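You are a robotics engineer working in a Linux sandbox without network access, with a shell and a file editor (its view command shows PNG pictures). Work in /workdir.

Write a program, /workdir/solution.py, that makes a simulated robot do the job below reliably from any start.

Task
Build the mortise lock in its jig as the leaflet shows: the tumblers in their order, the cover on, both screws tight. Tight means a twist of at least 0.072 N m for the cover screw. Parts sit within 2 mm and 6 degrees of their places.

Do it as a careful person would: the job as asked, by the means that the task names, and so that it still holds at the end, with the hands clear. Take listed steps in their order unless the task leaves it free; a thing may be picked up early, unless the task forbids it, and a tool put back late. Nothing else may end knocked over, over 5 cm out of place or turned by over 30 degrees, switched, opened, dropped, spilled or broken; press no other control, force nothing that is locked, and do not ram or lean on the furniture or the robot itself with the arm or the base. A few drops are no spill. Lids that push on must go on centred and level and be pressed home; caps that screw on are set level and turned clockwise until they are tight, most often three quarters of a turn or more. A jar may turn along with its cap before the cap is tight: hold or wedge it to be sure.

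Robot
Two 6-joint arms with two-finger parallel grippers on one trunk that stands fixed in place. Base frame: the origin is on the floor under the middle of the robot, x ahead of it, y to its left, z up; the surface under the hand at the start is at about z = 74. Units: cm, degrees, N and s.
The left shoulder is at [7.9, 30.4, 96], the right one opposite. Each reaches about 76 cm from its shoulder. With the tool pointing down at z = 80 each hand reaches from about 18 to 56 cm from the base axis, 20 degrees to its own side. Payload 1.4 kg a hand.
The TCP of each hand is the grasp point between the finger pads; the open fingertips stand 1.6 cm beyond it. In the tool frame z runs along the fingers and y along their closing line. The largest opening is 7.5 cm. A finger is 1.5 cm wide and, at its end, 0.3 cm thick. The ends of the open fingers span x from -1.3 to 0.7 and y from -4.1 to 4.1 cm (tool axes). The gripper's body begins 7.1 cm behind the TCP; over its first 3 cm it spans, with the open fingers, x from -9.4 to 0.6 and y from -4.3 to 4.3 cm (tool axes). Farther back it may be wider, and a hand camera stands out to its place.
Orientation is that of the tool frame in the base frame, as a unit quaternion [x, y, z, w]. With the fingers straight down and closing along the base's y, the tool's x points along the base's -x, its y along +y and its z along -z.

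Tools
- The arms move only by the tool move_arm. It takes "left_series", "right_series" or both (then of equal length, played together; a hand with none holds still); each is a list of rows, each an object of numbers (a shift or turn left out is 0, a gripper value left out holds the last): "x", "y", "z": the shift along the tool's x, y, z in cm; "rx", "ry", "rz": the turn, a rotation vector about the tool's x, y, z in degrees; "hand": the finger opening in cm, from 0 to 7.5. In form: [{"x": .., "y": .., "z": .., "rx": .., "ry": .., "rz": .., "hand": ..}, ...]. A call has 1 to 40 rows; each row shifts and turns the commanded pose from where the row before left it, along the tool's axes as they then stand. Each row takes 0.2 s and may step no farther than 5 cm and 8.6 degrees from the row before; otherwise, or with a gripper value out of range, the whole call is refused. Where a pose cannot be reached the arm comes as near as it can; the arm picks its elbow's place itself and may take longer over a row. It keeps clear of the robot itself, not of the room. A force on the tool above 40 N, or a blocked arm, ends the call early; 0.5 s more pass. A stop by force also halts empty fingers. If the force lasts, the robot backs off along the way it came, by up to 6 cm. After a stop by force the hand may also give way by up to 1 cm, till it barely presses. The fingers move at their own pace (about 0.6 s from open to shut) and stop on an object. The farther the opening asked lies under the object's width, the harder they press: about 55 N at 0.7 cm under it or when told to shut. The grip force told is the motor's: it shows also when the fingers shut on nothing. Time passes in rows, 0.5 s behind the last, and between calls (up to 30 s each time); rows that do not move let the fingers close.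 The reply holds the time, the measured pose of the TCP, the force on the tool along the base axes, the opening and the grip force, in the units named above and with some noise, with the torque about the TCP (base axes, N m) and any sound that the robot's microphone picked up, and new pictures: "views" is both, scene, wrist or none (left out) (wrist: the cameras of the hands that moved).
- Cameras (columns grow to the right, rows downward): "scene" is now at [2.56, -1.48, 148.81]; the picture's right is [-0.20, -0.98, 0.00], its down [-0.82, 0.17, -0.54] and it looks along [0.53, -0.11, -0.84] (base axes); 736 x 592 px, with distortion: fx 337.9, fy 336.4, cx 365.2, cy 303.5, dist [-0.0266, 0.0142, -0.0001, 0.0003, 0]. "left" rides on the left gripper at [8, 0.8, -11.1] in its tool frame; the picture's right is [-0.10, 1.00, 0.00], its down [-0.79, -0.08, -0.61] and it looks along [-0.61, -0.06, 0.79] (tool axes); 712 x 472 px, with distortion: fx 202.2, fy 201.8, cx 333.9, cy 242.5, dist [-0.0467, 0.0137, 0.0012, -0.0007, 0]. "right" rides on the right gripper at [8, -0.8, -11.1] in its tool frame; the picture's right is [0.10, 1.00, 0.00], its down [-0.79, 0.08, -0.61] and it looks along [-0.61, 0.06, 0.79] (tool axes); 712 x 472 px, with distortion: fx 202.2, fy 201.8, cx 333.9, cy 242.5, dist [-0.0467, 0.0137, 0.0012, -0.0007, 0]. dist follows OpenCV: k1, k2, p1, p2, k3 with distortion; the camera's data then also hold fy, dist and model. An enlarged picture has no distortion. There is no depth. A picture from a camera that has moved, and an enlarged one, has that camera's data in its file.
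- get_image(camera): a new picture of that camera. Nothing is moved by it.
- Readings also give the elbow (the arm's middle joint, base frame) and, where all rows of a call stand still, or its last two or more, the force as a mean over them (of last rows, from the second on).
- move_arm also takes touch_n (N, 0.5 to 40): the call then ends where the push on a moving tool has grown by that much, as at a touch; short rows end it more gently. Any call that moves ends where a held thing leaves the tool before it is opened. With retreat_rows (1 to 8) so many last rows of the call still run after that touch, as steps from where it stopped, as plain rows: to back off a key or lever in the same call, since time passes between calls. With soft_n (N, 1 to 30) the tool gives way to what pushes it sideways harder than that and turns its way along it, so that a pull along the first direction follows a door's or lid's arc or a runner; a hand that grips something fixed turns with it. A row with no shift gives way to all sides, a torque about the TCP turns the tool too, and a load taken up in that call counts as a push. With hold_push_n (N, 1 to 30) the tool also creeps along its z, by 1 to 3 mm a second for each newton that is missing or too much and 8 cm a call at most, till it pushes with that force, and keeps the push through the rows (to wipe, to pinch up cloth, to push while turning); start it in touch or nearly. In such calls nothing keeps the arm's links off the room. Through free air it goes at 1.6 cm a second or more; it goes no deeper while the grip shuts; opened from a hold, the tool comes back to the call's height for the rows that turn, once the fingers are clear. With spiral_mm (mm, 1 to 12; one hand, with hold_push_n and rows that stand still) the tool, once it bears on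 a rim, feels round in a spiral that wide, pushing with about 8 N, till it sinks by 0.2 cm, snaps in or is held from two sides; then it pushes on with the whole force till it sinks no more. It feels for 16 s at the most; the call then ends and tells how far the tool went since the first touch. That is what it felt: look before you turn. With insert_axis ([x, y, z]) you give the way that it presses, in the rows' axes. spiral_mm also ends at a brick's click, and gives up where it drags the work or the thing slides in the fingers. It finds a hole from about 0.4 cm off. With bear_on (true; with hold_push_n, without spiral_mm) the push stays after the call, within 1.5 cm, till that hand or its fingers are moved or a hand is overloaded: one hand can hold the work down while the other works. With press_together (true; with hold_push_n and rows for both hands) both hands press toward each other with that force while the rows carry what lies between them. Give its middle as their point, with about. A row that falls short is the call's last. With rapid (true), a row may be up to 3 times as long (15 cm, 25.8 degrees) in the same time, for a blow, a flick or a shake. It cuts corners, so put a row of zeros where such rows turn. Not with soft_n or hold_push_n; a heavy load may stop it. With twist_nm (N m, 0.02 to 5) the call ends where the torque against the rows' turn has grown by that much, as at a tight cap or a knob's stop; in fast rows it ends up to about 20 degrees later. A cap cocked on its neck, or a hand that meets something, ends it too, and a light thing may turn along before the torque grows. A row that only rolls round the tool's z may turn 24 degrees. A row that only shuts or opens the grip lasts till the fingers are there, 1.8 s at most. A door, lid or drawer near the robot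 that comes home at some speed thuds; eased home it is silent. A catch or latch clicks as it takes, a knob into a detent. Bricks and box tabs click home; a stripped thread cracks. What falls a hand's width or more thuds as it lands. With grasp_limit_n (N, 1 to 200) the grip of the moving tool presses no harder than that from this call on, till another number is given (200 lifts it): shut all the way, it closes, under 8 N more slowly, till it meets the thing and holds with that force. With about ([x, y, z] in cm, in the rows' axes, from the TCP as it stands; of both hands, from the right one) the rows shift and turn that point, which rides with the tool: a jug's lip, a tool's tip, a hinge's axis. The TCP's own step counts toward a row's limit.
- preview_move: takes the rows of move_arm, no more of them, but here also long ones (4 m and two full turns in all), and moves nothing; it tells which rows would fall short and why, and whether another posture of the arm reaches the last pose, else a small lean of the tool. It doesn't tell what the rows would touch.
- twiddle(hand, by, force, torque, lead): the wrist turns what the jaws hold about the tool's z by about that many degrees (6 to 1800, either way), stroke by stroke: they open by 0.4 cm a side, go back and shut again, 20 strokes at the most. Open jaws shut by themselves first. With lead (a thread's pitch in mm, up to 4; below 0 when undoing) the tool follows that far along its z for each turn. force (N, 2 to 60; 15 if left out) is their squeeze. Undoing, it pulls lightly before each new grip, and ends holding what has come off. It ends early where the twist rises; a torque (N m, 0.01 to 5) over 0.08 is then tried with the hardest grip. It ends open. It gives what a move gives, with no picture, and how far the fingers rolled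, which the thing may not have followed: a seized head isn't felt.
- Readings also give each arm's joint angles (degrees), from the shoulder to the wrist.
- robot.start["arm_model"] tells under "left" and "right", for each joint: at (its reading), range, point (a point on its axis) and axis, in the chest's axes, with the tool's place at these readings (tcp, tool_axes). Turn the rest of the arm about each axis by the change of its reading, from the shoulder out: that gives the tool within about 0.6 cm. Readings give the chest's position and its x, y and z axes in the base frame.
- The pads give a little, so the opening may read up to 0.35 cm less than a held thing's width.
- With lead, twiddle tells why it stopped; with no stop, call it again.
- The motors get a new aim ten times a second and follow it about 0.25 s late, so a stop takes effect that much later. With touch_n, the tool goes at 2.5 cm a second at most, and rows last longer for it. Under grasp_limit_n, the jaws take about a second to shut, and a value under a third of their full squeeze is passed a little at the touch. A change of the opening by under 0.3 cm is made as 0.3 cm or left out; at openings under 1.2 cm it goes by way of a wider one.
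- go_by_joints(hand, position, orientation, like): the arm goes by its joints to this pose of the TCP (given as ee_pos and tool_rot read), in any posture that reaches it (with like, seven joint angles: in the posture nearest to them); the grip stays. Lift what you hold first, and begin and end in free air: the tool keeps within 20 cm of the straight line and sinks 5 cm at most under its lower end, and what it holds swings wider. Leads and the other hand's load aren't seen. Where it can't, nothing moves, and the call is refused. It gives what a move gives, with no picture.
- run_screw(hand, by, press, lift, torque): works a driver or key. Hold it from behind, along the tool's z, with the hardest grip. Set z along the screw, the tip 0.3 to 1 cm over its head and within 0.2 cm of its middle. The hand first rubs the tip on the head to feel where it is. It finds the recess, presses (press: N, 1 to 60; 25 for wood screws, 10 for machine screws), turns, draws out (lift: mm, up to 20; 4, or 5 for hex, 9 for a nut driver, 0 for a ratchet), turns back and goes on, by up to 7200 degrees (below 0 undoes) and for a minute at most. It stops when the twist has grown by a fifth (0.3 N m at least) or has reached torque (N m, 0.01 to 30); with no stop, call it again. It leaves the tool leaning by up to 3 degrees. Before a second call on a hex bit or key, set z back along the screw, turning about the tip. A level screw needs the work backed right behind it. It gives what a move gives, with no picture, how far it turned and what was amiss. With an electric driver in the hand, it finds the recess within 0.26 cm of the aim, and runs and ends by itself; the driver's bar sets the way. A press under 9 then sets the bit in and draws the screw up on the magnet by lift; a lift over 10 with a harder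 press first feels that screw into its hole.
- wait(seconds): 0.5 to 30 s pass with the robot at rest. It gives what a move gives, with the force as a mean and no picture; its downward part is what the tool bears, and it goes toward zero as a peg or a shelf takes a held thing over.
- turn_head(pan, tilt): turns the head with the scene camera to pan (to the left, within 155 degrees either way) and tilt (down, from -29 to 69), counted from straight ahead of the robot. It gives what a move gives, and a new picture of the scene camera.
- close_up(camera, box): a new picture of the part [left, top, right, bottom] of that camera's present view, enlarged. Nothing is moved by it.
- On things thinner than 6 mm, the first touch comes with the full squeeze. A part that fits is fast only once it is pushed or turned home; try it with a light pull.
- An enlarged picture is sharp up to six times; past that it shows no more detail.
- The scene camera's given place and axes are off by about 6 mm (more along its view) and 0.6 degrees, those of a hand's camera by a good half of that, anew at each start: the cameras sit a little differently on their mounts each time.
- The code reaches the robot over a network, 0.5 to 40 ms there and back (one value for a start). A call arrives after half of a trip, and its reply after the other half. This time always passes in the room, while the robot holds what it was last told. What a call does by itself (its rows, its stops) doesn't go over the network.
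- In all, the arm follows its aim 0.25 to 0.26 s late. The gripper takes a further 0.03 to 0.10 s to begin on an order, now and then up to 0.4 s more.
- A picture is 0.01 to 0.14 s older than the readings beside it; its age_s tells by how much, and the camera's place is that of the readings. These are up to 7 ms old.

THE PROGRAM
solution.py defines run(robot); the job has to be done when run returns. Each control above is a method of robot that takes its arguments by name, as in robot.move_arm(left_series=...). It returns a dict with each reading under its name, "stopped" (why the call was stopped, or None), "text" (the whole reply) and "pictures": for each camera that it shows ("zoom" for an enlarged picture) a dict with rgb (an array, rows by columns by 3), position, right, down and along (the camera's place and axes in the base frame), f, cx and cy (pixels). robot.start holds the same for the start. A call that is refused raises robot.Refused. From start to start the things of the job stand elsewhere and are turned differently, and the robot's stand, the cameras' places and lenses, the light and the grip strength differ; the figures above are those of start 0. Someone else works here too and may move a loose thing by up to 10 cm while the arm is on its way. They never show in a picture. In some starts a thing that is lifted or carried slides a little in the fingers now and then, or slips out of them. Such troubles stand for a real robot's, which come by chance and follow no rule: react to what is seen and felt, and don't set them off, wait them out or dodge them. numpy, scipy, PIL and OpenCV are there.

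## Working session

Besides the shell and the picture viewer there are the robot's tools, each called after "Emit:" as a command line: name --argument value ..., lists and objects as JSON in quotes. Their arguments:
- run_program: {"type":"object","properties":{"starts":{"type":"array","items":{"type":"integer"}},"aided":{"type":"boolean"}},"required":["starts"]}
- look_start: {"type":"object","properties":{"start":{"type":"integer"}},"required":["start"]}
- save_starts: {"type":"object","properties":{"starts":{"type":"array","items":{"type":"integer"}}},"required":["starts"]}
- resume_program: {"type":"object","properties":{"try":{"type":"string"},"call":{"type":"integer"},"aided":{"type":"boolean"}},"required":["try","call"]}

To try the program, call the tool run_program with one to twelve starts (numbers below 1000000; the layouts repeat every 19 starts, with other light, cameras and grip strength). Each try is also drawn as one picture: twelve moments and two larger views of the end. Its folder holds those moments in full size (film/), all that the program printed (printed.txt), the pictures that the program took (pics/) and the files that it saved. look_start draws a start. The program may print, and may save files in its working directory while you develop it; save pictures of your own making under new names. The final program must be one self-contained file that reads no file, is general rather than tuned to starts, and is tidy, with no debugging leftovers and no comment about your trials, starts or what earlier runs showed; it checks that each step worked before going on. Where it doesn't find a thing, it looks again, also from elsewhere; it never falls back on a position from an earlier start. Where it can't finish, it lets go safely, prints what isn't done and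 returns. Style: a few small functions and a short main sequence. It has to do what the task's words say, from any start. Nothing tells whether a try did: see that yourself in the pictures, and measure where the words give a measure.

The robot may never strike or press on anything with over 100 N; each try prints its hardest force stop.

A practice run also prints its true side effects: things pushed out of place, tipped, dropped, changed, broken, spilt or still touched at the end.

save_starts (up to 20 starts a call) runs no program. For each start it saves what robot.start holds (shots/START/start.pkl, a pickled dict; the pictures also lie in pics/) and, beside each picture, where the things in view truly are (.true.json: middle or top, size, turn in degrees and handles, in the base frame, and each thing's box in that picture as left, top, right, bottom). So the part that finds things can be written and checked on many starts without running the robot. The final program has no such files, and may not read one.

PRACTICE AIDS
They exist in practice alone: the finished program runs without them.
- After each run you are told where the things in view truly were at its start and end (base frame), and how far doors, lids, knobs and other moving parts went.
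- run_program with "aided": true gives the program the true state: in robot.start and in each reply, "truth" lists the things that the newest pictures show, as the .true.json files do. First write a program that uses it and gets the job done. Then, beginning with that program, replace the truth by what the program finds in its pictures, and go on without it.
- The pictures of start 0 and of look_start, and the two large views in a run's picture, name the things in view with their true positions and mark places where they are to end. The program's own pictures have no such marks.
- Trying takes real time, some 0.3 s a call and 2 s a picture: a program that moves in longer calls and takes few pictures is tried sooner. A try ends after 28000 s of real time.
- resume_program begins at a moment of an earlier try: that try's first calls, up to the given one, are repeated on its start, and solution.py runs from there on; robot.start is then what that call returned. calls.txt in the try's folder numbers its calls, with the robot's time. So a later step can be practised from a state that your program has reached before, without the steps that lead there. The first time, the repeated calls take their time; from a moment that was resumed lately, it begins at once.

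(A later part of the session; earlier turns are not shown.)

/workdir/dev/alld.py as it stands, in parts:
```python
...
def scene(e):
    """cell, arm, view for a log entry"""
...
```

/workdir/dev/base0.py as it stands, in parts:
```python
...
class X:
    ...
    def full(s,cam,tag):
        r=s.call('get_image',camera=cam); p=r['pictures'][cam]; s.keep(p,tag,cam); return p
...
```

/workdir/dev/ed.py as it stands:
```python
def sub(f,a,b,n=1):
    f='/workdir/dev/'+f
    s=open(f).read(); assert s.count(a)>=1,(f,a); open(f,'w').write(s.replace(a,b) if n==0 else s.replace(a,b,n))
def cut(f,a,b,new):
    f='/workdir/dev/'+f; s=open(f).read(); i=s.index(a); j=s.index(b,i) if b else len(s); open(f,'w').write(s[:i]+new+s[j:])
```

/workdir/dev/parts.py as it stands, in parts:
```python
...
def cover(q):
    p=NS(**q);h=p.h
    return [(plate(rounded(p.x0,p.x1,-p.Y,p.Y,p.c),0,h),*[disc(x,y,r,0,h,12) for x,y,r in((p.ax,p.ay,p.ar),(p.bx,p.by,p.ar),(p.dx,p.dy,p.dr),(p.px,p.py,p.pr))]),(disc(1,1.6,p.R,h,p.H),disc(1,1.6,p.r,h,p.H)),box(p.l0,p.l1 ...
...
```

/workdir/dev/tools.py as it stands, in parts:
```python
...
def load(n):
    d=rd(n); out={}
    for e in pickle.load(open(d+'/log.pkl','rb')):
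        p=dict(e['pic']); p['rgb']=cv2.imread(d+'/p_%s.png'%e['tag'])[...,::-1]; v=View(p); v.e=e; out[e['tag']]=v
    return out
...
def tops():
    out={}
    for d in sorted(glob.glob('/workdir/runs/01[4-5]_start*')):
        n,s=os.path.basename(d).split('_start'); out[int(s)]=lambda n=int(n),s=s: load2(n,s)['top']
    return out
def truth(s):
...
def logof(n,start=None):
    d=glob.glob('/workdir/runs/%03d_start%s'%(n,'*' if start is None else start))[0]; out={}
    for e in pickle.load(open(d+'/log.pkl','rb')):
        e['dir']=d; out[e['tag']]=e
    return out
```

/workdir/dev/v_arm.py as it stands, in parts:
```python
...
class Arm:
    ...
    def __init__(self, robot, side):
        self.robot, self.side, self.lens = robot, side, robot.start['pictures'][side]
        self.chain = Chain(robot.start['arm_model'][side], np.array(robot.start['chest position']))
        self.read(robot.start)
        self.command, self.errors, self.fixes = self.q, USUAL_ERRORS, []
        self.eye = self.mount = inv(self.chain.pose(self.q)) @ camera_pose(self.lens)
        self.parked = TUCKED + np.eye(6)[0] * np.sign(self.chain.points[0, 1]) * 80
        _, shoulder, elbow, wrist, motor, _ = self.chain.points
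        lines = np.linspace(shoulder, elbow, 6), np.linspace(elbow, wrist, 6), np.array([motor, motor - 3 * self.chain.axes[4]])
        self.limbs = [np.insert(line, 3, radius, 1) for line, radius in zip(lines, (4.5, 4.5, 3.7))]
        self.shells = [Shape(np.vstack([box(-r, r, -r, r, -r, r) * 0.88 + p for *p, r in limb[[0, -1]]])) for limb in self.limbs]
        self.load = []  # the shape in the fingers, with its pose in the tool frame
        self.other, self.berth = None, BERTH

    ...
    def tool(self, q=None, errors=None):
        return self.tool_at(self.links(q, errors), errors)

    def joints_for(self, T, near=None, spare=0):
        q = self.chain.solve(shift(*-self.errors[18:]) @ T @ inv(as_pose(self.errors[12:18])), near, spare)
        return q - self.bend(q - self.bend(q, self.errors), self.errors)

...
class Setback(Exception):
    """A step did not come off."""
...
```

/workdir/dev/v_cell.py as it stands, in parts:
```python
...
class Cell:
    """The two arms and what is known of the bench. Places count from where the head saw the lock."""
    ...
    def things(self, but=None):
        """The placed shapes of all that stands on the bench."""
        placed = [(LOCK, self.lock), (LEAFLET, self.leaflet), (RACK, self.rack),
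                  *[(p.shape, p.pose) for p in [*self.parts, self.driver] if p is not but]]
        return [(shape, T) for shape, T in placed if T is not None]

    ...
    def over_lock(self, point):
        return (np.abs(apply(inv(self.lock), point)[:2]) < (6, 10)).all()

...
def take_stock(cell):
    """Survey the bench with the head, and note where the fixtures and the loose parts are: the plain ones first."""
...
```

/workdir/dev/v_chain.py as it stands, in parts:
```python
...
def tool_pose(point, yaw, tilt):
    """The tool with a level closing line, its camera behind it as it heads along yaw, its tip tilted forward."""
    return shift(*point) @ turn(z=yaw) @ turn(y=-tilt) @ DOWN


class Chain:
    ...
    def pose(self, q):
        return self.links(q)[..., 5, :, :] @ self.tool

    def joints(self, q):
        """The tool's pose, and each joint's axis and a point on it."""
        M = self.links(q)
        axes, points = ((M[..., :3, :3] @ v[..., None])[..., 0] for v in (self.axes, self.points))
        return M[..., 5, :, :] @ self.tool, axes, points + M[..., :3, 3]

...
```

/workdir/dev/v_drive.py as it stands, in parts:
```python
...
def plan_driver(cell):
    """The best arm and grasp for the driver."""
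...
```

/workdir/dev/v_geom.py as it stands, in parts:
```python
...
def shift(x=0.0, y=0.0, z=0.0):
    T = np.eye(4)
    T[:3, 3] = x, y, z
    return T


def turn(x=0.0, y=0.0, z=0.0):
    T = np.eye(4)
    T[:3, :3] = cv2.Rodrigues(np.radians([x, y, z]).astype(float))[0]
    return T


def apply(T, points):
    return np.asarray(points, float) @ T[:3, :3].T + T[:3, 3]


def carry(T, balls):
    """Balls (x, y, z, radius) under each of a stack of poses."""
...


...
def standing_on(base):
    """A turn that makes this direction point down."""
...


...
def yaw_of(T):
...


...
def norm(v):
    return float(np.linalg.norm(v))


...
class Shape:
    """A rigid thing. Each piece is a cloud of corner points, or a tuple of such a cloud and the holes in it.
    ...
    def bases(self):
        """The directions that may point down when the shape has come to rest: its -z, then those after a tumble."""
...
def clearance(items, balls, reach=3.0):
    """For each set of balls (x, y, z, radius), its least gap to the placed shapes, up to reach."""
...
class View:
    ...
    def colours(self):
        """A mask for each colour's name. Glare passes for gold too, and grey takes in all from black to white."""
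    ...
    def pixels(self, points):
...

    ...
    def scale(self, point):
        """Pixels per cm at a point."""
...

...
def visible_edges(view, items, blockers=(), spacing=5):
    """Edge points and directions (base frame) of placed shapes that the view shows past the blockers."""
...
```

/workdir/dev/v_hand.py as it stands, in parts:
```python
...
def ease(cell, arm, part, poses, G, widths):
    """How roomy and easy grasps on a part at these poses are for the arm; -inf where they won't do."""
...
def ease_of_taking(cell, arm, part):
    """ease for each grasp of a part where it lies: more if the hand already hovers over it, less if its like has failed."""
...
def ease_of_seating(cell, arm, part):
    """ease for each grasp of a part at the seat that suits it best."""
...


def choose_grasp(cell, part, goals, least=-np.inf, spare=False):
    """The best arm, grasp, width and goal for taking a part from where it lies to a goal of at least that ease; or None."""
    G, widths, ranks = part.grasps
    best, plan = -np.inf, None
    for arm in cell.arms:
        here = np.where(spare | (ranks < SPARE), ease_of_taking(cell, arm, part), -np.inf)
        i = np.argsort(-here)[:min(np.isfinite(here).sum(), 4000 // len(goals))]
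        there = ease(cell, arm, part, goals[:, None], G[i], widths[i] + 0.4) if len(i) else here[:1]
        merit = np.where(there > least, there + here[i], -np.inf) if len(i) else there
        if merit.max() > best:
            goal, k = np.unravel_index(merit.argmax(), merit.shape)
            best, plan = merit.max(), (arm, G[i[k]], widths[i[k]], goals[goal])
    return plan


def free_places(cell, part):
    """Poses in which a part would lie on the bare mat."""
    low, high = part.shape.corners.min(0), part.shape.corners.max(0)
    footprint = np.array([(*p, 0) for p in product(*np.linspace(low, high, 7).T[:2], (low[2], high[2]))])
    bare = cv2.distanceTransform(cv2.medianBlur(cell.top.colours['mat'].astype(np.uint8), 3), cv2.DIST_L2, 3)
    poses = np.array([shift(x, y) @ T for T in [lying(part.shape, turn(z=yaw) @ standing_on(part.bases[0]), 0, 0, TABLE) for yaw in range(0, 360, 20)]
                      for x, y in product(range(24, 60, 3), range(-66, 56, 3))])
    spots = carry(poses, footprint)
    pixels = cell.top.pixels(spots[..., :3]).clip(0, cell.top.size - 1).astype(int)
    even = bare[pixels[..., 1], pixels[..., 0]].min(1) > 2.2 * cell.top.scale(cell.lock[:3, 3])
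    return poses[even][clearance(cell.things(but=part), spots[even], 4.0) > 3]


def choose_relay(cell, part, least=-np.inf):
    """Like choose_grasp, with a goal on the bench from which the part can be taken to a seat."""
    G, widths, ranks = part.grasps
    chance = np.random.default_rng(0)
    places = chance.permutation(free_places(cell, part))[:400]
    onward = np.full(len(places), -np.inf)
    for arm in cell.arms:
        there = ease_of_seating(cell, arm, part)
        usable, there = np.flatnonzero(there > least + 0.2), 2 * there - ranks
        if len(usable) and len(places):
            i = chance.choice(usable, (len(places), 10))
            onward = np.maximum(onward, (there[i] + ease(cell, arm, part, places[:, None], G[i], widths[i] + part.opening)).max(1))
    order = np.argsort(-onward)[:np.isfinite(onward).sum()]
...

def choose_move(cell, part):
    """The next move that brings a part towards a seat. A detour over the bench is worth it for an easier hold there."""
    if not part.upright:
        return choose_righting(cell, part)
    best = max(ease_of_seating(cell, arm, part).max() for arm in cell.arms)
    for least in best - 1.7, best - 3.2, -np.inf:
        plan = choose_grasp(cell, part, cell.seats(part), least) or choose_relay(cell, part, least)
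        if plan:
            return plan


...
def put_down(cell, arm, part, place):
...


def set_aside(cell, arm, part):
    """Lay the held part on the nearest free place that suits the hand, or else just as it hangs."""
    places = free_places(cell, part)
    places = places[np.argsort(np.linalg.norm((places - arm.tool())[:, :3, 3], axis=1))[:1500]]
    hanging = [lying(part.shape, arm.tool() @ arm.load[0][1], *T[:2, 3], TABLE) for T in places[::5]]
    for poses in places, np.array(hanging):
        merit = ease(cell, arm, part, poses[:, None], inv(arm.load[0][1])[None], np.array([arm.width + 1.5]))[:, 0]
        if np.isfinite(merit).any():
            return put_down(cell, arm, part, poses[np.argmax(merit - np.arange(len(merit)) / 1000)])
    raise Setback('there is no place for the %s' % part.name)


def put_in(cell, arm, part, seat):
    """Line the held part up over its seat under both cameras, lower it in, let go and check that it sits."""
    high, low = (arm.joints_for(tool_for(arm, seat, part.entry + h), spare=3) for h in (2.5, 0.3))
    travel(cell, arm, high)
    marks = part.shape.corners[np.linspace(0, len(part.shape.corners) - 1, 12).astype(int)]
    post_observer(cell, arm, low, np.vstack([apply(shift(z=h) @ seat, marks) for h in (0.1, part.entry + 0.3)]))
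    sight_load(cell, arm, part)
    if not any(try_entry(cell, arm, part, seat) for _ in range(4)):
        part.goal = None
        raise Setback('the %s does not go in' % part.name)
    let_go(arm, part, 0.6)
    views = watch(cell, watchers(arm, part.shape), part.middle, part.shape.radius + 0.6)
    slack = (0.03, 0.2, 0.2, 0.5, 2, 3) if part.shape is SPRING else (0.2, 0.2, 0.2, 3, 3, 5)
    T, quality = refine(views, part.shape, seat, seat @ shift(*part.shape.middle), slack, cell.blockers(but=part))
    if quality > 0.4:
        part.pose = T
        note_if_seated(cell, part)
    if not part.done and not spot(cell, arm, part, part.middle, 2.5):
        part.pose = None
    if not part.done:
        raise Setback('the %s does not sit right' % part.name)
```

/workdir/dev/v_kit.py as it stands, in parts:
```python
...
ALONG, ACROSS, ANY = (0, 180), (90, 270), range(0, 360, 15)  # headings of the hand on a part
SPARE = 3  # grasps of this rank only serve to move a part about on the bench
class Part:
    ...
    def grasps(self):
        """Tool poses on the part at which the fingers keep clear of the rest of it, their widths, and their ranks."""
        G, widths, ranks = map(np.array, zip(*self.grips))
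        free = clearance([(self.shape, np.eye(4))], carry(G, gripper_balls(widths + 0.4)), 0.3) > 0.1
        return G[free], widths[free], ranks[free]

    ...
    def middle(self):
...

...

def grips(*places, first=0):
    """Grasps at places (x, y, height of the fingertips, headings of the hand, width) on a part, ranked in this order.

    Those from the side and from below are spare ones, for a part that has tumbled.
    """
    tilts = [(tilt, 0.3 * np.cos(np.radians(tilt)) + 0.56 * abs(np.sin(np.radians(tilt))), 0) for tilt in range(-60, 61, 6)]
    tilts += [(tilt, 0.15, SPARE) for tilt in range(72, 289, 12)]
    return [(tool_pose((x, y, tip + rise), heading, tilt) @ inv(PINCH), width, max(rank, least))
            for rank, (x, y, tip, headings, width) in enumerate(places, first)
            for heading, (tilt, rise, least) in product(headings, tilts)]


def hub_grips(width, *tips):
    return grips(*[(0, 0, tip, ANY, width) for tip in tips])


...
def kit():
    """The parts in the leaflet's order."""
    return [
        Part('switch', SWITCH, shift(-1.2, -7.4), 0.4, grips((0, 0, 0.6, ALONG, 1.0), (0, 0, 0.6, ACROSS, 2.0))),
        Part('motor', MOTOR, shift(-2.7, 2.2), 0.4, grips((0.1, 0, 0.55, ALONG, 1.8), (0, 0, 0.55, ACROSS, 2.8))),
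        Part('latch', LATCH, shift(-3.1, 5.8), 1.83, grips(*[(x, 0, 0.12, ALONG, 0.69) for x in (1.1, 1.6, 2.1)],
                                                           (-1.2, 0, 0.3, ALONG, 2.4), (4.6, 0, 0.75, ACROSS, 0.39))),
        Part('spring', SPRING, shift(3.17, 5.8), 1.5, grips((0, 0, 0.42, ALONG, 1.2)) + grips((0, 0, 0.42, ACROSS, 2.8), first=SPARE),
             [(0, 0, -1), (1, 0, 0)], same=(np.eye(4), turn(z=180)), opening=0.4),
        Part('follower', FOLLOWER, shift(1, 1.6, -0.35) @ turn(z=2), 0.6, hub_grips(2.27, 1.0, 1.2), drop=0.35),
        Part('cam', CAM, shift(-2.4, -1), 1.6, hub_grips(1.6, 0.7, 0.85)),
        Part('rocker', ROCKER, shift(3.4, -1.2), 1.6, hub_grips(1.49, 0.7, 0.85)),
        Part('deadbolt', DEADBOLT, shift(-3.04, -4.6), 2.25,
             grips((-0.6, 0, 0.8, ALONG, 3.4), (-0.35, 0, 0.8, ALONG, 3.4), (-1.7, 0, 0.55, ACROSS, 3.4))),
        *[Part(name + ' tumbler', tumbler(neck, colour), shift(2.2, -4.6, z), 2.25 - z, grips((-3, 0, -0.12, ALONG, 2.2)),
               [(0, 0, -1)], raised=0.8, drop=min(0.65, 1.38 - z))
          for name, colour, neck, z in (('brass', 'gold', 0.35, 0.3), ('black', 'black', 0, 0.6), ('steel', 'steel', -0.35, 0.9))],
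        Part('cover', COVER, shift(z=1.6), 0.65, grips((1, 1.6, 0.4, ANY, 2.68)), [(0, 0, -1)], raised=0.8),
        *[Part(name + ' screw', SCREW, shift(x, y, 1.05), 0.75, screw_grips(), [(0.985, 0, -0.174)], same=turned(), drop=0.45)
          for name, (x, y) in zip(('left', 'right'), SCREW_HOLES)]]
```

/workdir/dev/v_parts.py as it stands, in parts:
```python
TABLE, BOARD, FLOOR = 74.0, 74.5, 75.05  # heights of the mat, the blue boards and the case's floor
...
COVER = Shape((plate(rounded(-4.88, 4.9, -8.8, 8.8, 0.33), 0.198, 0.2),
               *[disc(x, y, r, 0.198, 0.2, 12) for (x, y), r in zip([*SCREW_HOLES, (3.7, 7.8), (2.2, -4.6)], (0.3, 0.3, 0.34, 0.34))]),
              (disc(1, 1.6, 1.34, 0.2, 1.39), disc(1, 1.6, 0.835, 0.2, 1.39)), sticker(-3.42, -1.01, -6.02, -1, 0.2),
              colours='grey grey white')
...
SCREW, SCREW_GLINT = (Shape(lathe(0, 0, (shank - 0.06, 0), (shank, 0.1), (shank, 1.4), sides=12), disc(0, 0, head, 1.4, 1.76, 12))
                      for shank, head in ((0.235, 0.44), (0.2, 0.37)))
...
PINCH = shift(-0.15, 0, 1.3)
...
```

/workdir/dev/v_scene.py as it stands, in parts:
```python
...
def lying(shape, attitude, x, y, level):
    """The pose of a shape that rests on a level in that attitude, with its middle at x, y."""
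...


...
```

```bash
cd /workdir/dev; cat > /tmp/e1.py <<'E'
from ed import *
sub('v_arm.py',"lines = np.linspace(shoulder, elbow, 6), np","lines = np.linspace(shoulder, elbow, 6)[1:], np")
E
PYTHONPATH=$PYTHONPATH:. python3 /tmp/e1.py
cat > t7.py <<'E'
from alld import *
import alld
alld.say=lambda *a: None
def gdesc(T):
    h=np.degrees(np.arctan2(-T[0,1],T[1,1])); return 'h%.0f t%.0f'%(h,np.degrees(np.arcsin(T[0,2]*np.cos(np.radians(h))+T[1,2]*np.sin(np.radians(h)))))
class R:
    start=pickle.load(open('/workdir/shots/0/start.pkl','rb'))
T=tops()
def stocked(s):
    c=Cell(R); top=T[s]()
    alld.survey=lambda r: top; alld.park=lambda c: None
    f='/tmp/stock%d.pkl'%s
    if os.path.exists(f):
        d=pickle.load(open(f,'rb')); c.top=top; c.lock,c.leaflet,c.rack=d[:3]; c.rests=[(Shape(x),np.eye(4)) for x in d[3]]; c.driver.pose=c.rack@c.driver.seat
        for p,P in zip(c.parts,d[4]): p.pose=P
    else:
        take_stock(c)
        pickle.dump((c.lock,c.leaflet,c.rack,[x.corners for x,_ in c.rests],[p.pose for p in c.parts]),open(f,'wb'))
    return c
if __name__=='__main__':
  for s in (map(int,sys.argv[1:]) if sys.argv[1:] else T):
    c=stocked(s); out=[]; t0=time.time()
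    others=[p for p in c.parts if p is not c.cover and p.shape is not SCREW]
    if c.cover.pose is None or any(clearance([(COVER, c.cover.pose)], carry(p.pose, p.shape.points)) < 1.5 if p.pose is not None else p.raised for p in others):
        pl=c.cover.pose is not None and choose_relay(c,c.cover); out.append('UNCOVER %s'%(pl and (pl[0].side,pl[3][:2,3].round())  ,))
        if pl: c.cover.pose=pl[3]
    for p in c.parts:
        seats=c.seats(p); o=''; t1=time.time()
        if p.pose is None: o='MISSING'
        else:
            for k in range(5):
                up=p.upright
                pl=choose_move(c,p)
                if pl is None: o+=' NONE %s'%p.middle[:2].round(); break
                o+=pl[0].side[0]+'^'*(not up)
                if c.over_lock(pl[3][:3,3]):
                    e=pl[0].joints_for(pl[3]@pl[1])[2]
                    if e<60: o+=' e%.0f'%e
                    break
                p.pose=pl[3]
                if not up:
                    b=p.bases[np.argmax(p.bases@-p.pose[2,:3])]
                    p.pose=lying(p.shape,turn(z=yaw_of(p.pose))@standing_on(b),*p.middle[:2],TABLE)
            else: o+=' FAIL'
        if len(o)>1: out.append(p.name+' '+o+' %.0fs'%(time.time()-t1))
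        p.pose=seats[0]; p.done=True
    try:
        arm,G=plan_driver(c); out.append('drv %s %s d%.1f'%(arm.side,gdesc(G),-G[2,3]))
    except Setback as e: out.append(str(e))
    print(s,'%.0fs'%(time.time()-t0),'; '.join(out),flush=True)
E
python3 -c "
from alld import *
print(list(tops()))"; (python3 t7.py 19 20 21 22 23 24 25 > /tmp/o1 2>&1 & python3 t7.py 26 27 28 29 30 31 32 > /tmp/o2 2>&1; wait); cat /tmp/o1 /tmp/o2
```

```text
[19, 20, 21, 22, 23, 24, 25, 26, 27, 28, 29, 30, 31, 32]
19 24s motor l e58 0s; spring rr 3s; deadbolt rr 2s; left screw rr 4s; right screw rr 2s; drv right h-0 t42 d3.5
20 32s UNCOVER ('right', array([ 39., -54.])); switch r^rr 9s; right screw rr 6s; drv right h-0 t30 d3.5
21 31s switch rr 3s; motor lr 4s; latch ll 4s; spring ll 3s; rocker lr 7s; deadbolt rr 2s; cover ll 2s; left screw rr 3s; drv right h-0 t66 d5.0
22 9s spring ll 2s; rocker  NONE [41.  9.] 1s; cover r e58 1s; drv right h-0 t42 d3.5
23 21s motor rr 3s; latch l e57 0s; spring ll 3s; follower ll 4s; deadbolt rr 2s; left screw rr 3s; drv right h-0 t45 d5.0
24 19s latch rr 2s; spring lr 2s; rocker rr 4s; left screw rr 3s; right screw rr 2s; drv right h-0 t57 d5.0
25 13s spring ll 3s; left screw rl 3s; drv right h-0 t51 d5.0
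26 19s latch ll 4s; spring ll 4s; cover r e56 1s; drv right h-0 t45 d5.0
27 26s latch rr 5s; spring rr 5s; right screw rr 3s; drv right h-0 t45 d5.0
28 33s UNCOVER ('left', array([57., 45.])); motor lr 5s; spring rl 5s; follower lr 6s; brass tumbler MISSING 0s; left screw rl 5s; right screw lr 3s; drv right h-0 t63 d5.0
Traceback (most recent call last):
  File "/workdir/dev/t7.py", line 22, in <module>
    c=stocked(s); out=[]; t0=time.time()
  File "/workdir/dev/t7.py", line 17, in stocked
    take_stock(c)
    ~~~~~~~~~~^^^
  File "v_cell", line 128, in take_stock
  File "v_cell", line 118, in find_fixtures
alld.Setback: the rack is not to be seen
```

```bash
cd /workdir/dev; grep -n "linspace(shoulder" v_arm.py; cat > /tmp/t.py <<'E'
from t7 import *
c=stocked(22); p=c.parts[6]
print(p.pose.round(2), p.upright, p.bases.round(2)); print(truth(22)['return rocker'])
G,w,r=p.grasps; print(len(G))
for a in c.arms:
    m=ease_of_taking(c,a,p); i=np.flatnonzero(np.isfinite(m)); print(a.side,len(i))
    for k in i[:20]: print('  ',gdesc(p.pose@G[k]),m[k].round(1),r[k])
print((p.pose@G)[:,1,2].round(1)[::40])
v=c.top; px=v.pixels(p.middle).astype(int)
im=v.rgb.copy()
P,_=visible_edges(v,[(p.shape,p.pose)],(),1)
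big=cv2.resize(im[px[1]-70:px[1]+70,px[0]-70:px[0]+70],None,fx=6,fy=6,interpolation=cv2.INTER_CUBIC)
for x,y in (v.pixels(P)-px+70+0.5)*6: cv2.circle(big,(int(x),int(y)),1,(255,0,0),-1)
cv2.imwrite('/tmp/a.png',big[...,::-1])
E
PYTHONPATH=$PYTHONPATH:. python3 /tmp/t.py
```

```text
27:        lines = np.linspace(shoulder, elbow, 6)[1:], np.linspace(elbow, wrist, 6), np.array([motor, motor - 3 * self.chain.axes[4]])
[[-0.15 -0.98 -0.09 42.15]
 [ 0.01  0.1  -1.    9.96]
 [ 0.99 -0.15 -0.01 74.97]
 [ 0.    0.    0.    1.  ]] False [[ 0.    0.   -1.  ]
 [-0.99  0.16  0.  ]
 [ 0.99  0.16  0.  ]
 [ 0.   -0.    1.  ]
 [ 0.13 -0.99 -0.  ]]
{'name': 'return rocker', 'centre': [42.6, 9.4, 74.6], 'size': [3.7, 1.5, 1.5], 'yaw': -7.0, 'tilt': 90, 'foot_top_z': [73.5, 75.6], 'box': [172, 245, 183, 261]}
1282
left 0
right 0
[ 0.6  0.7 -0.2  1.   0.9  0.8 -0.2  1.   1.   1.   0.7  0.9  0.4  0.4  0.2  0.9  1.   0.9  0.6  1.   0.8  0.7 -0.6  1.   0.9  0.7  0.4  0.9  1.   1.   0.7  0.7  0.5]
```

View /tmp/a.png

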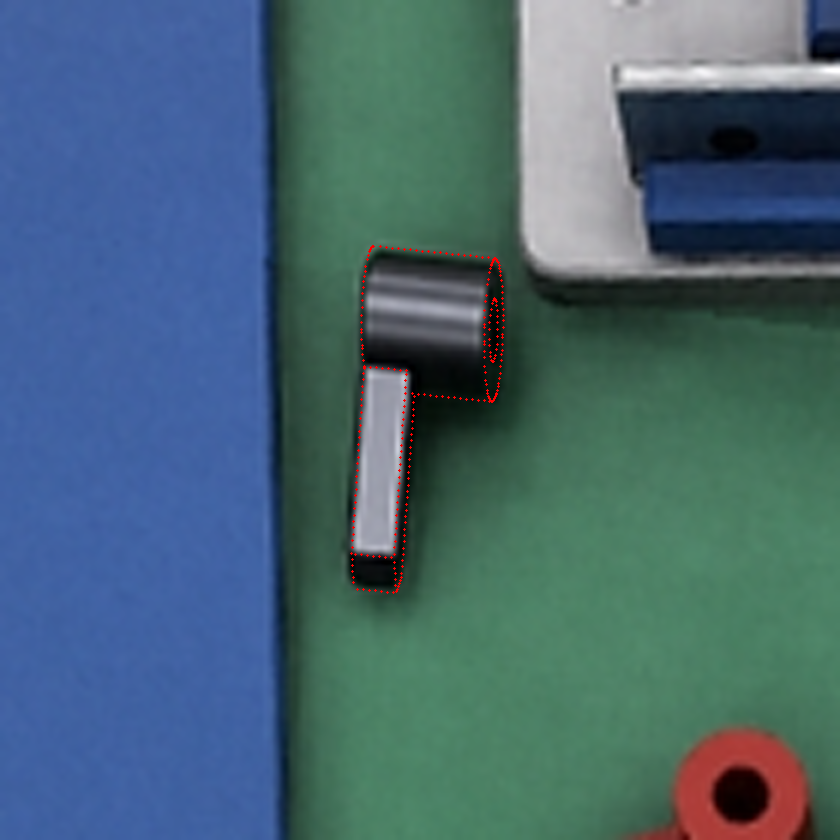

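```bash
cd /workdir/dev; cat > /tmp/e1.py <<'E'
from ed import *
cut('v_kit.py','def grips(','def hub_grips','''def grips(*places, first=0):
    """Grasps at places (x, y, height of the fingertips, headings of the hand, width) on a part, ranked in this order."""
    rises = {tilt: 0.3 * np.cos(np.radians(tilt)) + 0.56 * abs(np.sin(np.radians(tilt))) for tilt in range(-60, 61, 6)}
    return [(tool_pose((x, y, tip + rises[tilt]), heading, tilt) @ inv(PINCH), width, rank)
            for rank, (x, y, tip, headings, width) in enumerate(places, first) for heading, tilt in product(headings, rises)]


def spare_grips(shape):
    """Grasps across each piece of a shape, from all round."""
    return [(shift(*(cloud.min(0) + cloud.max(0)) / 2) @ across @ turn(x=flip) @ turn(y=tilt) @ inv(PINCH), width, SPARE)
            for cloud, *_ in shape.clouds for width, across in zip(np.ptp(cloud, axis=0), (turn(z=90), np.eye(4), turn(x=90)))
            for flip, tilt in product((0, 180), range(0, 360, 12)) if 0.35 < width < 4]


''')
sub('v_kit.py',"map(np.array, zip(*self.grips))","map(np.array, zip(*self.grips, *spare_grips(self.shape) * (len(self.bases) > 1)))")
sub('v_kit.py'," + grips((0, 0, 0.42, ACROSS, 2.8), first=SPARE),\n             [(0, 0, -1), (1, 0, 0)], same",", [(0, 0, -1), (1, 0, 0)],\n             same")
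cut('v_hand.py','def choose_grasp(','def choose_move','''def choose_grasp(cell, part, goals, least=-np.inf, spare=False):
    """The best arm, grasp, width and goal for taking a part from where it lies to a goal of at least that ease; or None."""
    G, widths, ranks = part.grasps
    best, plan = -np.inf, None
    for arm in cell.arms:
        here = np.where((spare | (ranks < SPARE)) & ((goals[0] @ G)[:, 2, 2] < -0.4), ease_of_taking(cell, arm, part), -np.inf)
        i = np.argsort(-here)[:min(np.isfinite(here).sum(), 4000 // len(goals))]
        there = ease(cell, arm, part, goals[:, None], G[i], widths[i] + 0.4) if len(i) else here[:1]
        merit = np.where(there > least, there + here[i], -np.inf) if len(i) else there
        if merit.max() > best:
            goal, k = np.unravel_index(merit.argmax(), merit.shape)
            best, plan = merit.max(), (arm, G[i[k]], widths[i[k]], goals[goal])
    return plan


def free_places(cell, part, down):
    """Poses in which a part would lie on the bare mat with that direction down, in no order."""
    low, high = part.shape.corners.min(0), part.shape.corners.max(0)
    footprint = np.array([(*p, 0) for p in product(*np.linspace(low, high, 7).T[:2], (low[2], high[2]))])
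    bare = cv2.distanceTransform(cv2.medianBlur(cell.top.colours['mat'].astype(np.uint8), 3), cv2.DIST_L2, 3)
    attitudes = np.array([lying(part.shape, turn(z=yaw) @ standing_on(down / norm(down)), 0, 0, TABLE) for yaw in range(0, 360, 20)])
    poses = np.vstack([shift(x, y) @ attitudes for x, y in product(range(24, 60, 3), range(-66, 56, 3))])
    poses = np.random.default_rng(len(part.flops)).permutation(poses)[:4000]
    spots = carry(poses, footprint)
    pixels = cell.top.pixels(spots[..., :3]).clip(0, cell.top.size - 1).astype(int)
    even = bare[pixels[..., 1], pixels[..., 0]].min(1) > 2.2 * cell.top.scale(cell.lock[:3, 3])
    return poses[even][clearance(cell.things(but=part), spots[even], 4.0) > 3]


def choose_stopover(cell, part, places, worths):
    """Like choose_grasp, with a place from which the part can best be taken on; worths rates each arm's grasps for that."""
    G, widths, _ = part.grasps
    places = places[:400]
    onward = np.full(len(places), -np.inf)
    for arm, worth in zip(cell.arms, worths):
        if np.isfinite(worth).any() and len(places):
            i = np.random.default_rng(0).choice(np.flatnonzero(np.isfinite(worth)), (len(places), 10))
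            onward = np.maximum(onward, (worth[i] + ease(cell, arm, part, places[:, None], G[i], widths[i] + part.opening)).max(1))
    order = np.argsort(-onward)[:np.isfinite(onward).sum()]
    return next(filter(None, (choose_grasp(cell, part, places[order[k:k + 15]], spare=True) for k in range(0, len(order), 15))), None)


def choose_relay(cell, part, least=-np.inf):
    """A move to a place on the bench from which the part can be taken to a seat with at least that ease."""
    eases = np.array([ease_of_seating(cell, arm, part) for arm in cell.arms])
    worths = np.where(eases > least + 0.2, 2 * eases - part.grasps[2], -np.inf)
    return choose_stopover(cell, part, free_places(cell, part, part.bases[0]), worths)


def choose_righting(cell, part):
    """A move that lets a part that has tumbled tip onto a better base, or else brings it to where that can be done."""
    G, now = part.grasps[0], -part.pose[2, :3]
    better = [base for base in part.bases if base[2] < now[2] - 0.5 and base @ now > -0.5]
    for lean, base in product((0.25, 0.5), better):
        places = free_places(cell, part, base + lean * now)[:60]
        plan = len(places) and choose_grasp(cell, part, places, spare=True)
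        if plan:
            return plan
    fitting = np.any([G[:, :3, 2] @ (base + now) > 0.96 * norm(base + now) for base in better + [now] * (not better)], 0)
    return choose_stopover(cell, part, free_places(cell, part, now), [np.where(fitting, 0, -np.inf)] * 2)


''')
cut('v_hand.py','def set_aside(','def put_in','''def set_aside(cell, arm, part):
    """Lay the held part on a near free place that suits the hand: on its base, or else just as it hangs."""
    held = arm.load[0][1]
    for down in part.bases[0], -(arm.tool() @ held)[2, :3]:
        places = free_places(cell, part, down)
        merit = ease(cell, arm, part, places, inv(held), arm.width + 1.5) - np.linalg.norm((places - arm.tool())[:, :3, 3], axis=1) / 20
        if np.isfinite(merit).any():
            return put_down(cell, arm, part, places[np.argmax(merit)])
    raise Setback('there is no place for the %s' % part.name)


''')
E
PYTHONPATH=$PYTHONPATH:. python3 /tmp/e1.py
cat > t16.py <<'E'
from t7 import *
rng=np.random.default_rng(int(sys.argv[2]))
c=stocked(int(sys.argv[1]))
for p in c.parts[:8]:
    keep=p.pose
    for b in p.bases[1:]:
        P=free_places(c,p,b); P=P[(P[:,0,3]<52)&(np.abs(P[:,1,3])<45)]; p.pose=P[rng.integers(len(P))]; o=''; t=time.time()
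        for k in range(6):
            pl=choose_move(c,p)
            if pl is None: o+=' NONE'; break
            o+=' '+pl[0].side[0]+'[%s>%s]'%(gdesc(p.pose@pl[1]).split()[1],gdesc(pl[3]@pl[1]).split()[1])
            if c.over_lock(pl[3][:3,3]): break
            d=-pl[3][2,:3]; bb=p.bases[np.argmax(p.bases@d)]
            ax=np.cross(bb,d); a=np.degrees(np.arcsin(min(norm(ax),1)))
            T=pl[3]@turn(*(ax/(norm(ax)+1e-9)*a)); p.pose=lying(p.shape,T,*apply(pl[3],p.shape.middle)[:2],TABLE); o+=str(np.argmax(p.bases@d))
        print(p.name,len(p.grasps[0]),b.round(1),o,'%.0fs'%(time.time()-t),flush=True)
    p.pose=c.seats(p)[0]; p.done=True
E
(python3 t7.py 22 > /tmp/o1 2>&1; python3 t16.py 19 0 >> /tmp/o1 2>&1 ) & python3 t16.py 25 1 > /tmp/o2 2>&1; wait; cat /tmp/o1 /tmp/o2
```

```text
22 34s spring ll 5s; rocker l^l^ll 19s; cover r e58 1s; drv right h-0 t42 d3.5
switch 212 [ 0. -1.  0.]  l[t-30>t46]0 l[t36>t36]0 r[t36>t36] 5s
switch 212 [ 0.  1. -0.]  l[t-18>t45]0 l[t36>t36]0 r[t36>t36] 4s
switch 212 [ 0.1 -0.   1. ]  l[t-24>t52]2 l[t-30>t46]0 l[t36>t36]0 r[t36>t36] 5s
switch 212 [-1. -0. -0.]  l[t-6>t-6]4 l[t48>t-28]0 l[t-18>t-18]0 r[t36>t36] 8s
switch 212 [ 1. -0. -0.]  l[t-30>t46]0 l[t36>t36]0 r[t36>t36] 4s
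motor 214 [-0.1 -0.   1. ]  l[t40>t-29]5 l[t-30>t46]0 l[t-0>t0]0 r[t42>t42] 7s
motor 214 [ 0. -1.  0.]  l[t-30>t46]0 l[t42>t42] 0s
motor 214 [0. 1. 0.]  l[t-30>t46]0 l[t0>t0]0 r[t42>t42] 6s
motor 214 [ 1. -0.  0.]  l[t-30>t46]0 l[t42>t42] 2s
motor 214 [-1.  0.  0.]  l[t-18>t45]0 l[t-0>t0]0 r[t42>t42] 6s
latch 359 [0. 0. 1.]  l[t0>t0]2 l[t-30>t46]0 l[t36>t36] 1s
latch 359 [-0. -1. -0.]  l[t0>t0]2 l[t-30>t46]0 l[t36>t36] 3s
latch 359 [-0.  1. -0.]  l[t0>t0]3 l[t-30>t46]0 l[t-0>t-0]0 l[t36>t36] 6s
spring 222 [1. 0. 0.]  l[t36>t-40]0 r[t42>t42] 0s
follower 591 [ 0. -0.  1.]  l[t-24>t51]6 l[t-30>t46]0 l[t36>t36] 3s
follower 591 [-1.   0.3  0. ]  NONE 0s
follower 591 [ 1.   0.3 -0. ]  NONE 0s
follower 591 [-0.6  0.2  0.8]  NONE 3s
follower 591 [0.6 0.2 0.8]  NONE 3s
follower 591 [ 0.4 -0.9 -0. ]  l[t-30>t46]0 l[t36>t36] 2s
follower 591 [-0.4 -0.9 -0. ]  l[t-30>t46]0 l[t36>t36] 2s
cam 1038 [-1.  -0.3  0. ]  l[t48>t-28]0 l[t42>t42] 3s
cam 1038 [ 1.  -0.3  0. ]  l[t2>t2]2 l[t-30>t46]0 l[t42>t42] 5s
cam 1038 [-0.  0.  1.]  l[t-24>t49]4 l[t-30>t46]0 l[t36>t36] 2s
cam 1038 [-0.6  0.8 -0. ]  l[t-30>t46]0 l[t36>t36] 2s
cam 1038 [0.6 0.8 0. ]  l[t-30>t46]0 l[t-0>t0]0 l[t42>t42] 11s
cam 1038 [ 0.  -0.6  0.8]  NONE 1s
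rocker 1161 [-1.   0.2  0. ]  l[t42>t-34]0 l[t30>t30]0 r[t42>t42] 7s
rocker 1161 [1.  0.2 0. ]  l[t-30>t46]0 r[t54>t54]0 r[t24>t24] 5s
rocker 1161 [ 0. -0.  1.]  l[t-24>t52]4 l[t-30>t46]0 l[t30>t30]0 r[t42>t42] 7s
rocker 1161 [ 0.1 -1.  -0. ]  l[t54>t-22]0 l[t24>t24]0 r[t42>t42] 7s
deadbolt 312 [-0.  0.  1.]  l[t36>t-40]4 l[t-30>t46]0 l[t-24>t-24]0 r[t42>t42] 2s
deadbolt 312 [-0. -1. -0.]  l[t-30>t46]0 l[t-6>t-6]0 r[t42>t42] 1s
deadbolt 312 [-0.  1. -0.]  l[t-30>t46]0 l[t-0>t0]0 r[t42>t42] 1s
deadbolt 312 [-1. -0. -0.]  l[t-36>t40]0 l[t-24>t-24]0 r[t42>t42] 2s
switch 212 [ 0. -1.  0.]  r[t42>t-34]0 r[t12>t12] 1s
switch 212 [ 0.  1. -0.]  r[t36>t-40]0 r[t12>t12] 1s
switch 212 [ 0.1 -0.   1. ]  l[t48>t-28]1 l[t30>t-33]0 l[t24>t24] 2s
switch 212 [-1. -0. -0.]  r[t-18>t45]0 r[t12>t12] 1s
switch 212 [ 1. -0. -0.]  r[t6>t6]5 r[t48>t-28]0 r[t12>t12] 4s
motor 214 [-0.1 -0.   1. ]  r[t-32>t52]4 l[t36>t-40]0 l[t6>t6] 3s
motor 214 [ 0. -1.  0.]  l[t42>t-34]0 l[t0>t0]0 l[t6>t6] 5s
motor 214 [0. 1. 0.]  r[t-30>t46]0 r[t30>t30] 1s
motor 214 [ 1. -0.  0.]  r[t42>t-34]0 r[t30>t30] 1s
motor 214 [-1.  0.  0.]  l[t48>t-28]0 l[t6>t6] 1s
latch 359 [0. 0. 1.]  r[t-0>t0]2 r[t36>t36]2 r[t-30>t46]0 l[t30>t30]0 l[t12>t12] 6s
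latch 359 [-0. -1. -0.]  r[t0>t0]2 r[t-30>t46]0 l[t30>t30]0 l[t12>t12] 5s
latch 359 [-0.  1. -0.]  r[t12>t12]3 r[t-30>t46]0 r[t30>t30]0 l[t0>t-0] 5s
spring 222 [1. 0. 0.]  r[t42>t-34]0 r[t42>t42] 1s
follower 591 [ 0. -0.  1.]  r[t-24>t51]6 r[t-30>t46]0 r[t0>t0]0 l[t18>t18] 9s
follower 591 [-1.   0.3  0. ]  l[t3>t3]0 l[t12>t12] 2s
follower 591 [ 1.   0.3 -0. ]  l[t3>t3]0 l[t12>t12] 2s
follower 591 [-0.6  0.2  0.8]  NONE 2s
follower 591 [0.6 0.2 0.8]  NONE 3s
follower 591 [ 0.4 -0.9 -0. ]  r[t14>t14]0 r[t36>t36] 1s
follower 591 [-0.4 -0.9 -0. ]  r[t-30>t46]0 r[t36>t36] 2s
cam 1038 [-1.  -0.3  0. ]  r[t48>t-28]0 r[t24>t24] 3s
cam 1038 [ 1.  -0.3  0. ]  r[t36>t-40]0 r[t18>t18] 3s
cam 1038 [-0.  0.  1.]  r[t-24>t49]4 r[t-1>t-1]4 r[t48>t-28]0 r[t24>t24] 9s
cam 1038 [-0.6  0.8 -0. ]  r[t-30>t46]0 r[t24>t24] 3s
cam 1038 [0.6 0.8 0. ]  l[t48>t-28]0 l[t6>t6] 3s
cam 1038 [ 0.  -0.6  0.8]  NONE 2s
rocker 1161 [-1.   0.2  0. ]  l[t36>t-40]0 l[t24>t24] 2s
rocker 1161 [1.  0.2 0. ]  r[t9>t9]2 r[t36>t-40]0 r[t36>t36] 6s
rocker 1161 [ 0. -0.  1.]  r[t-24>t52]4 r[t7>t7]0 r[t0>t0]0 l[t24>t24] 14s
rocker 1161 [ 0.1 -1.  -0. ]  l[t42>t-34]0 l[t24>t24] 3s
deadbolt 312 [-0.  0.  1.]  l[t24>t-52]4 l[t-30>t46]0 l[t36>t36] 2s
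deadbolt 312 [-0. -1. -0.]  l[t0>t0]0 l[t12>t12] 1s
deadbolt 312 [-0.  1. -0.]  r[t-30>t46]0 r[t30>t30] 0s
deadbolt 312 [-1. -0. -0.]  r[t-30>t46]0 r[t12>t12] 1s
```

```bash
cd /workdir/dev; cat > /tmp/t.py <<'E'
from alld import *
import re
L=logof(50,'59'); c,a,v=scene(L['0804r']); arm=c.arms[1]
q0=np.array([27.93,31.26,97.74,-12.43,61.14,-8.22]); base=np.array([0.4,0.7,-2.5,0.03,0.01,-0.03])
for l in open('/workdir/runs/050_start59/log.txt'):
    if '] F ' in l:
        g=[np.array([float(x) for x in re.split('[ ,]+',s.strip())]) for s in re.findall(r'\[([-\d. ,]+)\]',l[l.index('] F '):])]
        d,dq,tip,F,M=g; T,axes,pts=arm.chain.joints(q0+dq); w=np.r_[F,M]-base
        tau=-(np.cross(axes,T[:3,3]-pts)@w[:3]/100+axes@w[3:])
        print(l.split()[3],'tau',tau.round(2),'defl',d,'dq',dq)
E
PYTHONPATH=$PYTHONPATH:. python3 /tmp/t.py; ./lg 048_start59 | sed -n '/= driver/,$p' | head -70
```

```text
2 tau [ 1.21  1.05  1.3   0.51 -0.35  0.05] defl [ 0.17 -0.    0.83  0.72  1.03 -0.12] dq [ 0.02  0.17 -0.63  0.6  -0.61 -0.07]
4 tau [ 0.2   2.08  0.85  0.17  0.21 -0.08] defl [ 0.05  2.73  1.5   2.06  1.24 -0.34] dq [ 0.07  0.3  -0.51  0.42 -0.44 -0.1 ]
6 tau [ 0.18  3.47  1.13  0.06  0.48 -0.22] defl [-0.03  3.44  2.37  2.79  1.54 -0.35] dq [-0.01  0.66 -0.98  0.85 -0.44 -0.23]
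8 tau [ 0.14  4.15  1.75  0.36  0.49 -0.21] defl [ 0.03  4.02  2.92  4.32  2.05 -0.42] dq [-0.06  1.14 -1.13  0.49 -0.66 -0.31]
10 tau [-0.14  5.02  2.59  0.79  0.59 -0.29] defl [ 0.09  4.42  3.3   6.46  2.47 -0.83] dq [-0.03  1.81 -1.11 -0.48 -0.78 -0.04]
13 tau [-0.15  6.85  3.89  1.2   0.83 -0.16] defl [ 0.35  5.26  4.62  8.04  4.18 -0.8 ] dq [-0.23  2.57 -1.84 -0.32 -2.05 -0.3 ]
763 ===== driver
770 grip 0 4.19 53.8
782 post_observer h-130 t16 [-1. 22. 22.] own [-6. -11. 13.]
784 settle 115,70,232 37,22,125
786 post_observer h50 t15 [-22. . 24.] own [-6. -11. 13.]
787 screw [-3.82 7.9 .86 .07 .41 -.02]
789 settle -4,-12,30 12,12,30
790 drive False [2.37 -.25 -1.43] [-.62 -2.25 -.5 ] [-3.5, -2.7, 11.0]
794 settle 45,18,183 54,30,142
796 post_observer h-70 t60 [4. 23. 12.] own [-6. -11. 13.]
797 screw [-3.84 7.9 .87 -.14 .6 -.06]
798 settle 13,11,40
799 drive True [.59 1.16 -1.26] [.76 -.02 1.55] [-3.5, -1.0, 11.5]
802 settle 62,24,149
804 post_observer h89 t-16 [-11. 6. 23.] own [-6. -11. 13.]
805 sight_bit:1482 < tighten:1498 < drive_screws:1564 < <lambda>:1615 < persist:1596 Setback('the bit is not to be seen')
806 grip 0 4.19 53.3
812 settle 83,-7,118 16,-6,59
813 rack [-.04 .03 4.61]
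818 grip 7.5 7.49 .2
826 grip 0 4.19 53.5
837 post_observer h-50 t44 [-3. 25. 20.] own [-6. -11. 14.]
839 settle 73,61,196 25,29,113
841 post_observer h49 t15 [-21. -. 24.] own [-6. -11. 14.]
842 screw [-3.82 7.89 .37 -.67 -.62 .02]
847 settle 35,6,30 -10,19,24 23,-4,56 6,22,33 17,1,35
848 drive True [.5 .96 -.9 ] [.82 -.25 2.19] [-5.5, -3.3, 12.8]
852 settle 55,-12,162 37,12,133
854 post_observer h-69 t59 [3. 23. 12.] own [-6. -11. 14.]
855 screw [-3.8 7.9 .38 -.86 -.46 .04]
858 post_observer h-91 t45 [-14. 22. 18.] own [-4. -10. 16.]
860 settle 110,50,198 57,-11,102
862 post_observer h10 t60 [-27. 10. 13.] own [-5. -12. 14.]
863 sight_bit:1482 < tighten:1498 < drive_screws:1564 < <lambda>:1615 < persist:1596 Setback('the bit is not to be seen')
864 grip 0 4.19 52.5
869 settle 58,-15,101 5,-6,53
870 rack [-.02 -.19 4.59]
875 grip 7.5 7.49 .1
883 grip 0 4.19 53.6
891 post_observer h10 t60 [-26. 10. 14.] own [-5. -10. 15.]
893 settle 116,-4,163 51,-10,134
895 post_observer h-49 t61 [-5. 23. 13.] own [-6. -11. 14.]
896 screw [3.78 -7.87 1.01 -.5 .22 .07]
906 settle -32,-12,30 -15,8,-18 57,-1,84 -6,-2,27 27,7,41 -7,17,47 9,-3,7 16,-6,27 13,11,65 26,-8,24
907 drive False [.17 .77 -1.74] [1.54 .85 1.19] [-3.8, -1.6, 12.9]
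911 settle 72,-8,179 44,18,108
913 post_observer h29 t45 [-29. 2. 13.] own [-6. -12. 13.]
914 sight_bit:1482 < tighten:1498 < drive_screws:1564 < <lambda>:1615 < persist:1596 Setback('the bit is not to be seen')
915 grip 0 4.19 53.5
922 settle 36,10,77 9,-18,58 -0,1,62 33,-6,86
923 rack [-.04 -.16 4.49]
928 grip 7.5 7.49 .0
936 grip 0 4.22 54.2
946 post_observer h-30 t44 [-11. 22. 20.] own [-6. -11. 14.]
947 settle 70,15,151
949 post_observer h30 t45 [-29. 2. 13.] own [-6. -11. 14.]
950 screw [3.83 -7.91 .38 1.08 4.13 -. ]
960 settle 48,1,55 -8,1,26 10,12,55 -6,-7,-5 -9,5,18 33,-7,48 19,13,53 34,-2,44 10,-0,17 -21,-13,-1
961 drive False [1.45 -.35 -2.03] [-.9 -1.18 -.01] [-1.2, -.5, 8.9]
964 settle 24,10,130
966 post_observer h-50 t60 [-4. 23. 12.] own [-6. -11. 14.]
967 screw [3.81 -7.9 .73 -.2 2.72 -. ]
975 settle 53,-7,67 3,24,42 31,-8,40 -10,-1,20 27,18,70 -14,-18,-35 33,-8,71 13,7,34
976 drive False [.3 .81 -1.53] [1.41 .64 1.88] [-2.5, -.1, 10.9]
981 settle 45,-24,166 65,-9,160 48,8,103
983 post_observer h30 t45 [-29. 2. 14.] own [-6. -11. 13.]
984 screw [3.81 -7.9 .72 -.56 1.59 .01]
987 settle 1,12,33 33,3,49 6,8,20
988 drive False [.38 .84 -1.57] [1.58 .11 2.15] [-3.2, -2.0, 15.2]
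992 settle 67,-22,173 39,-4,137
```

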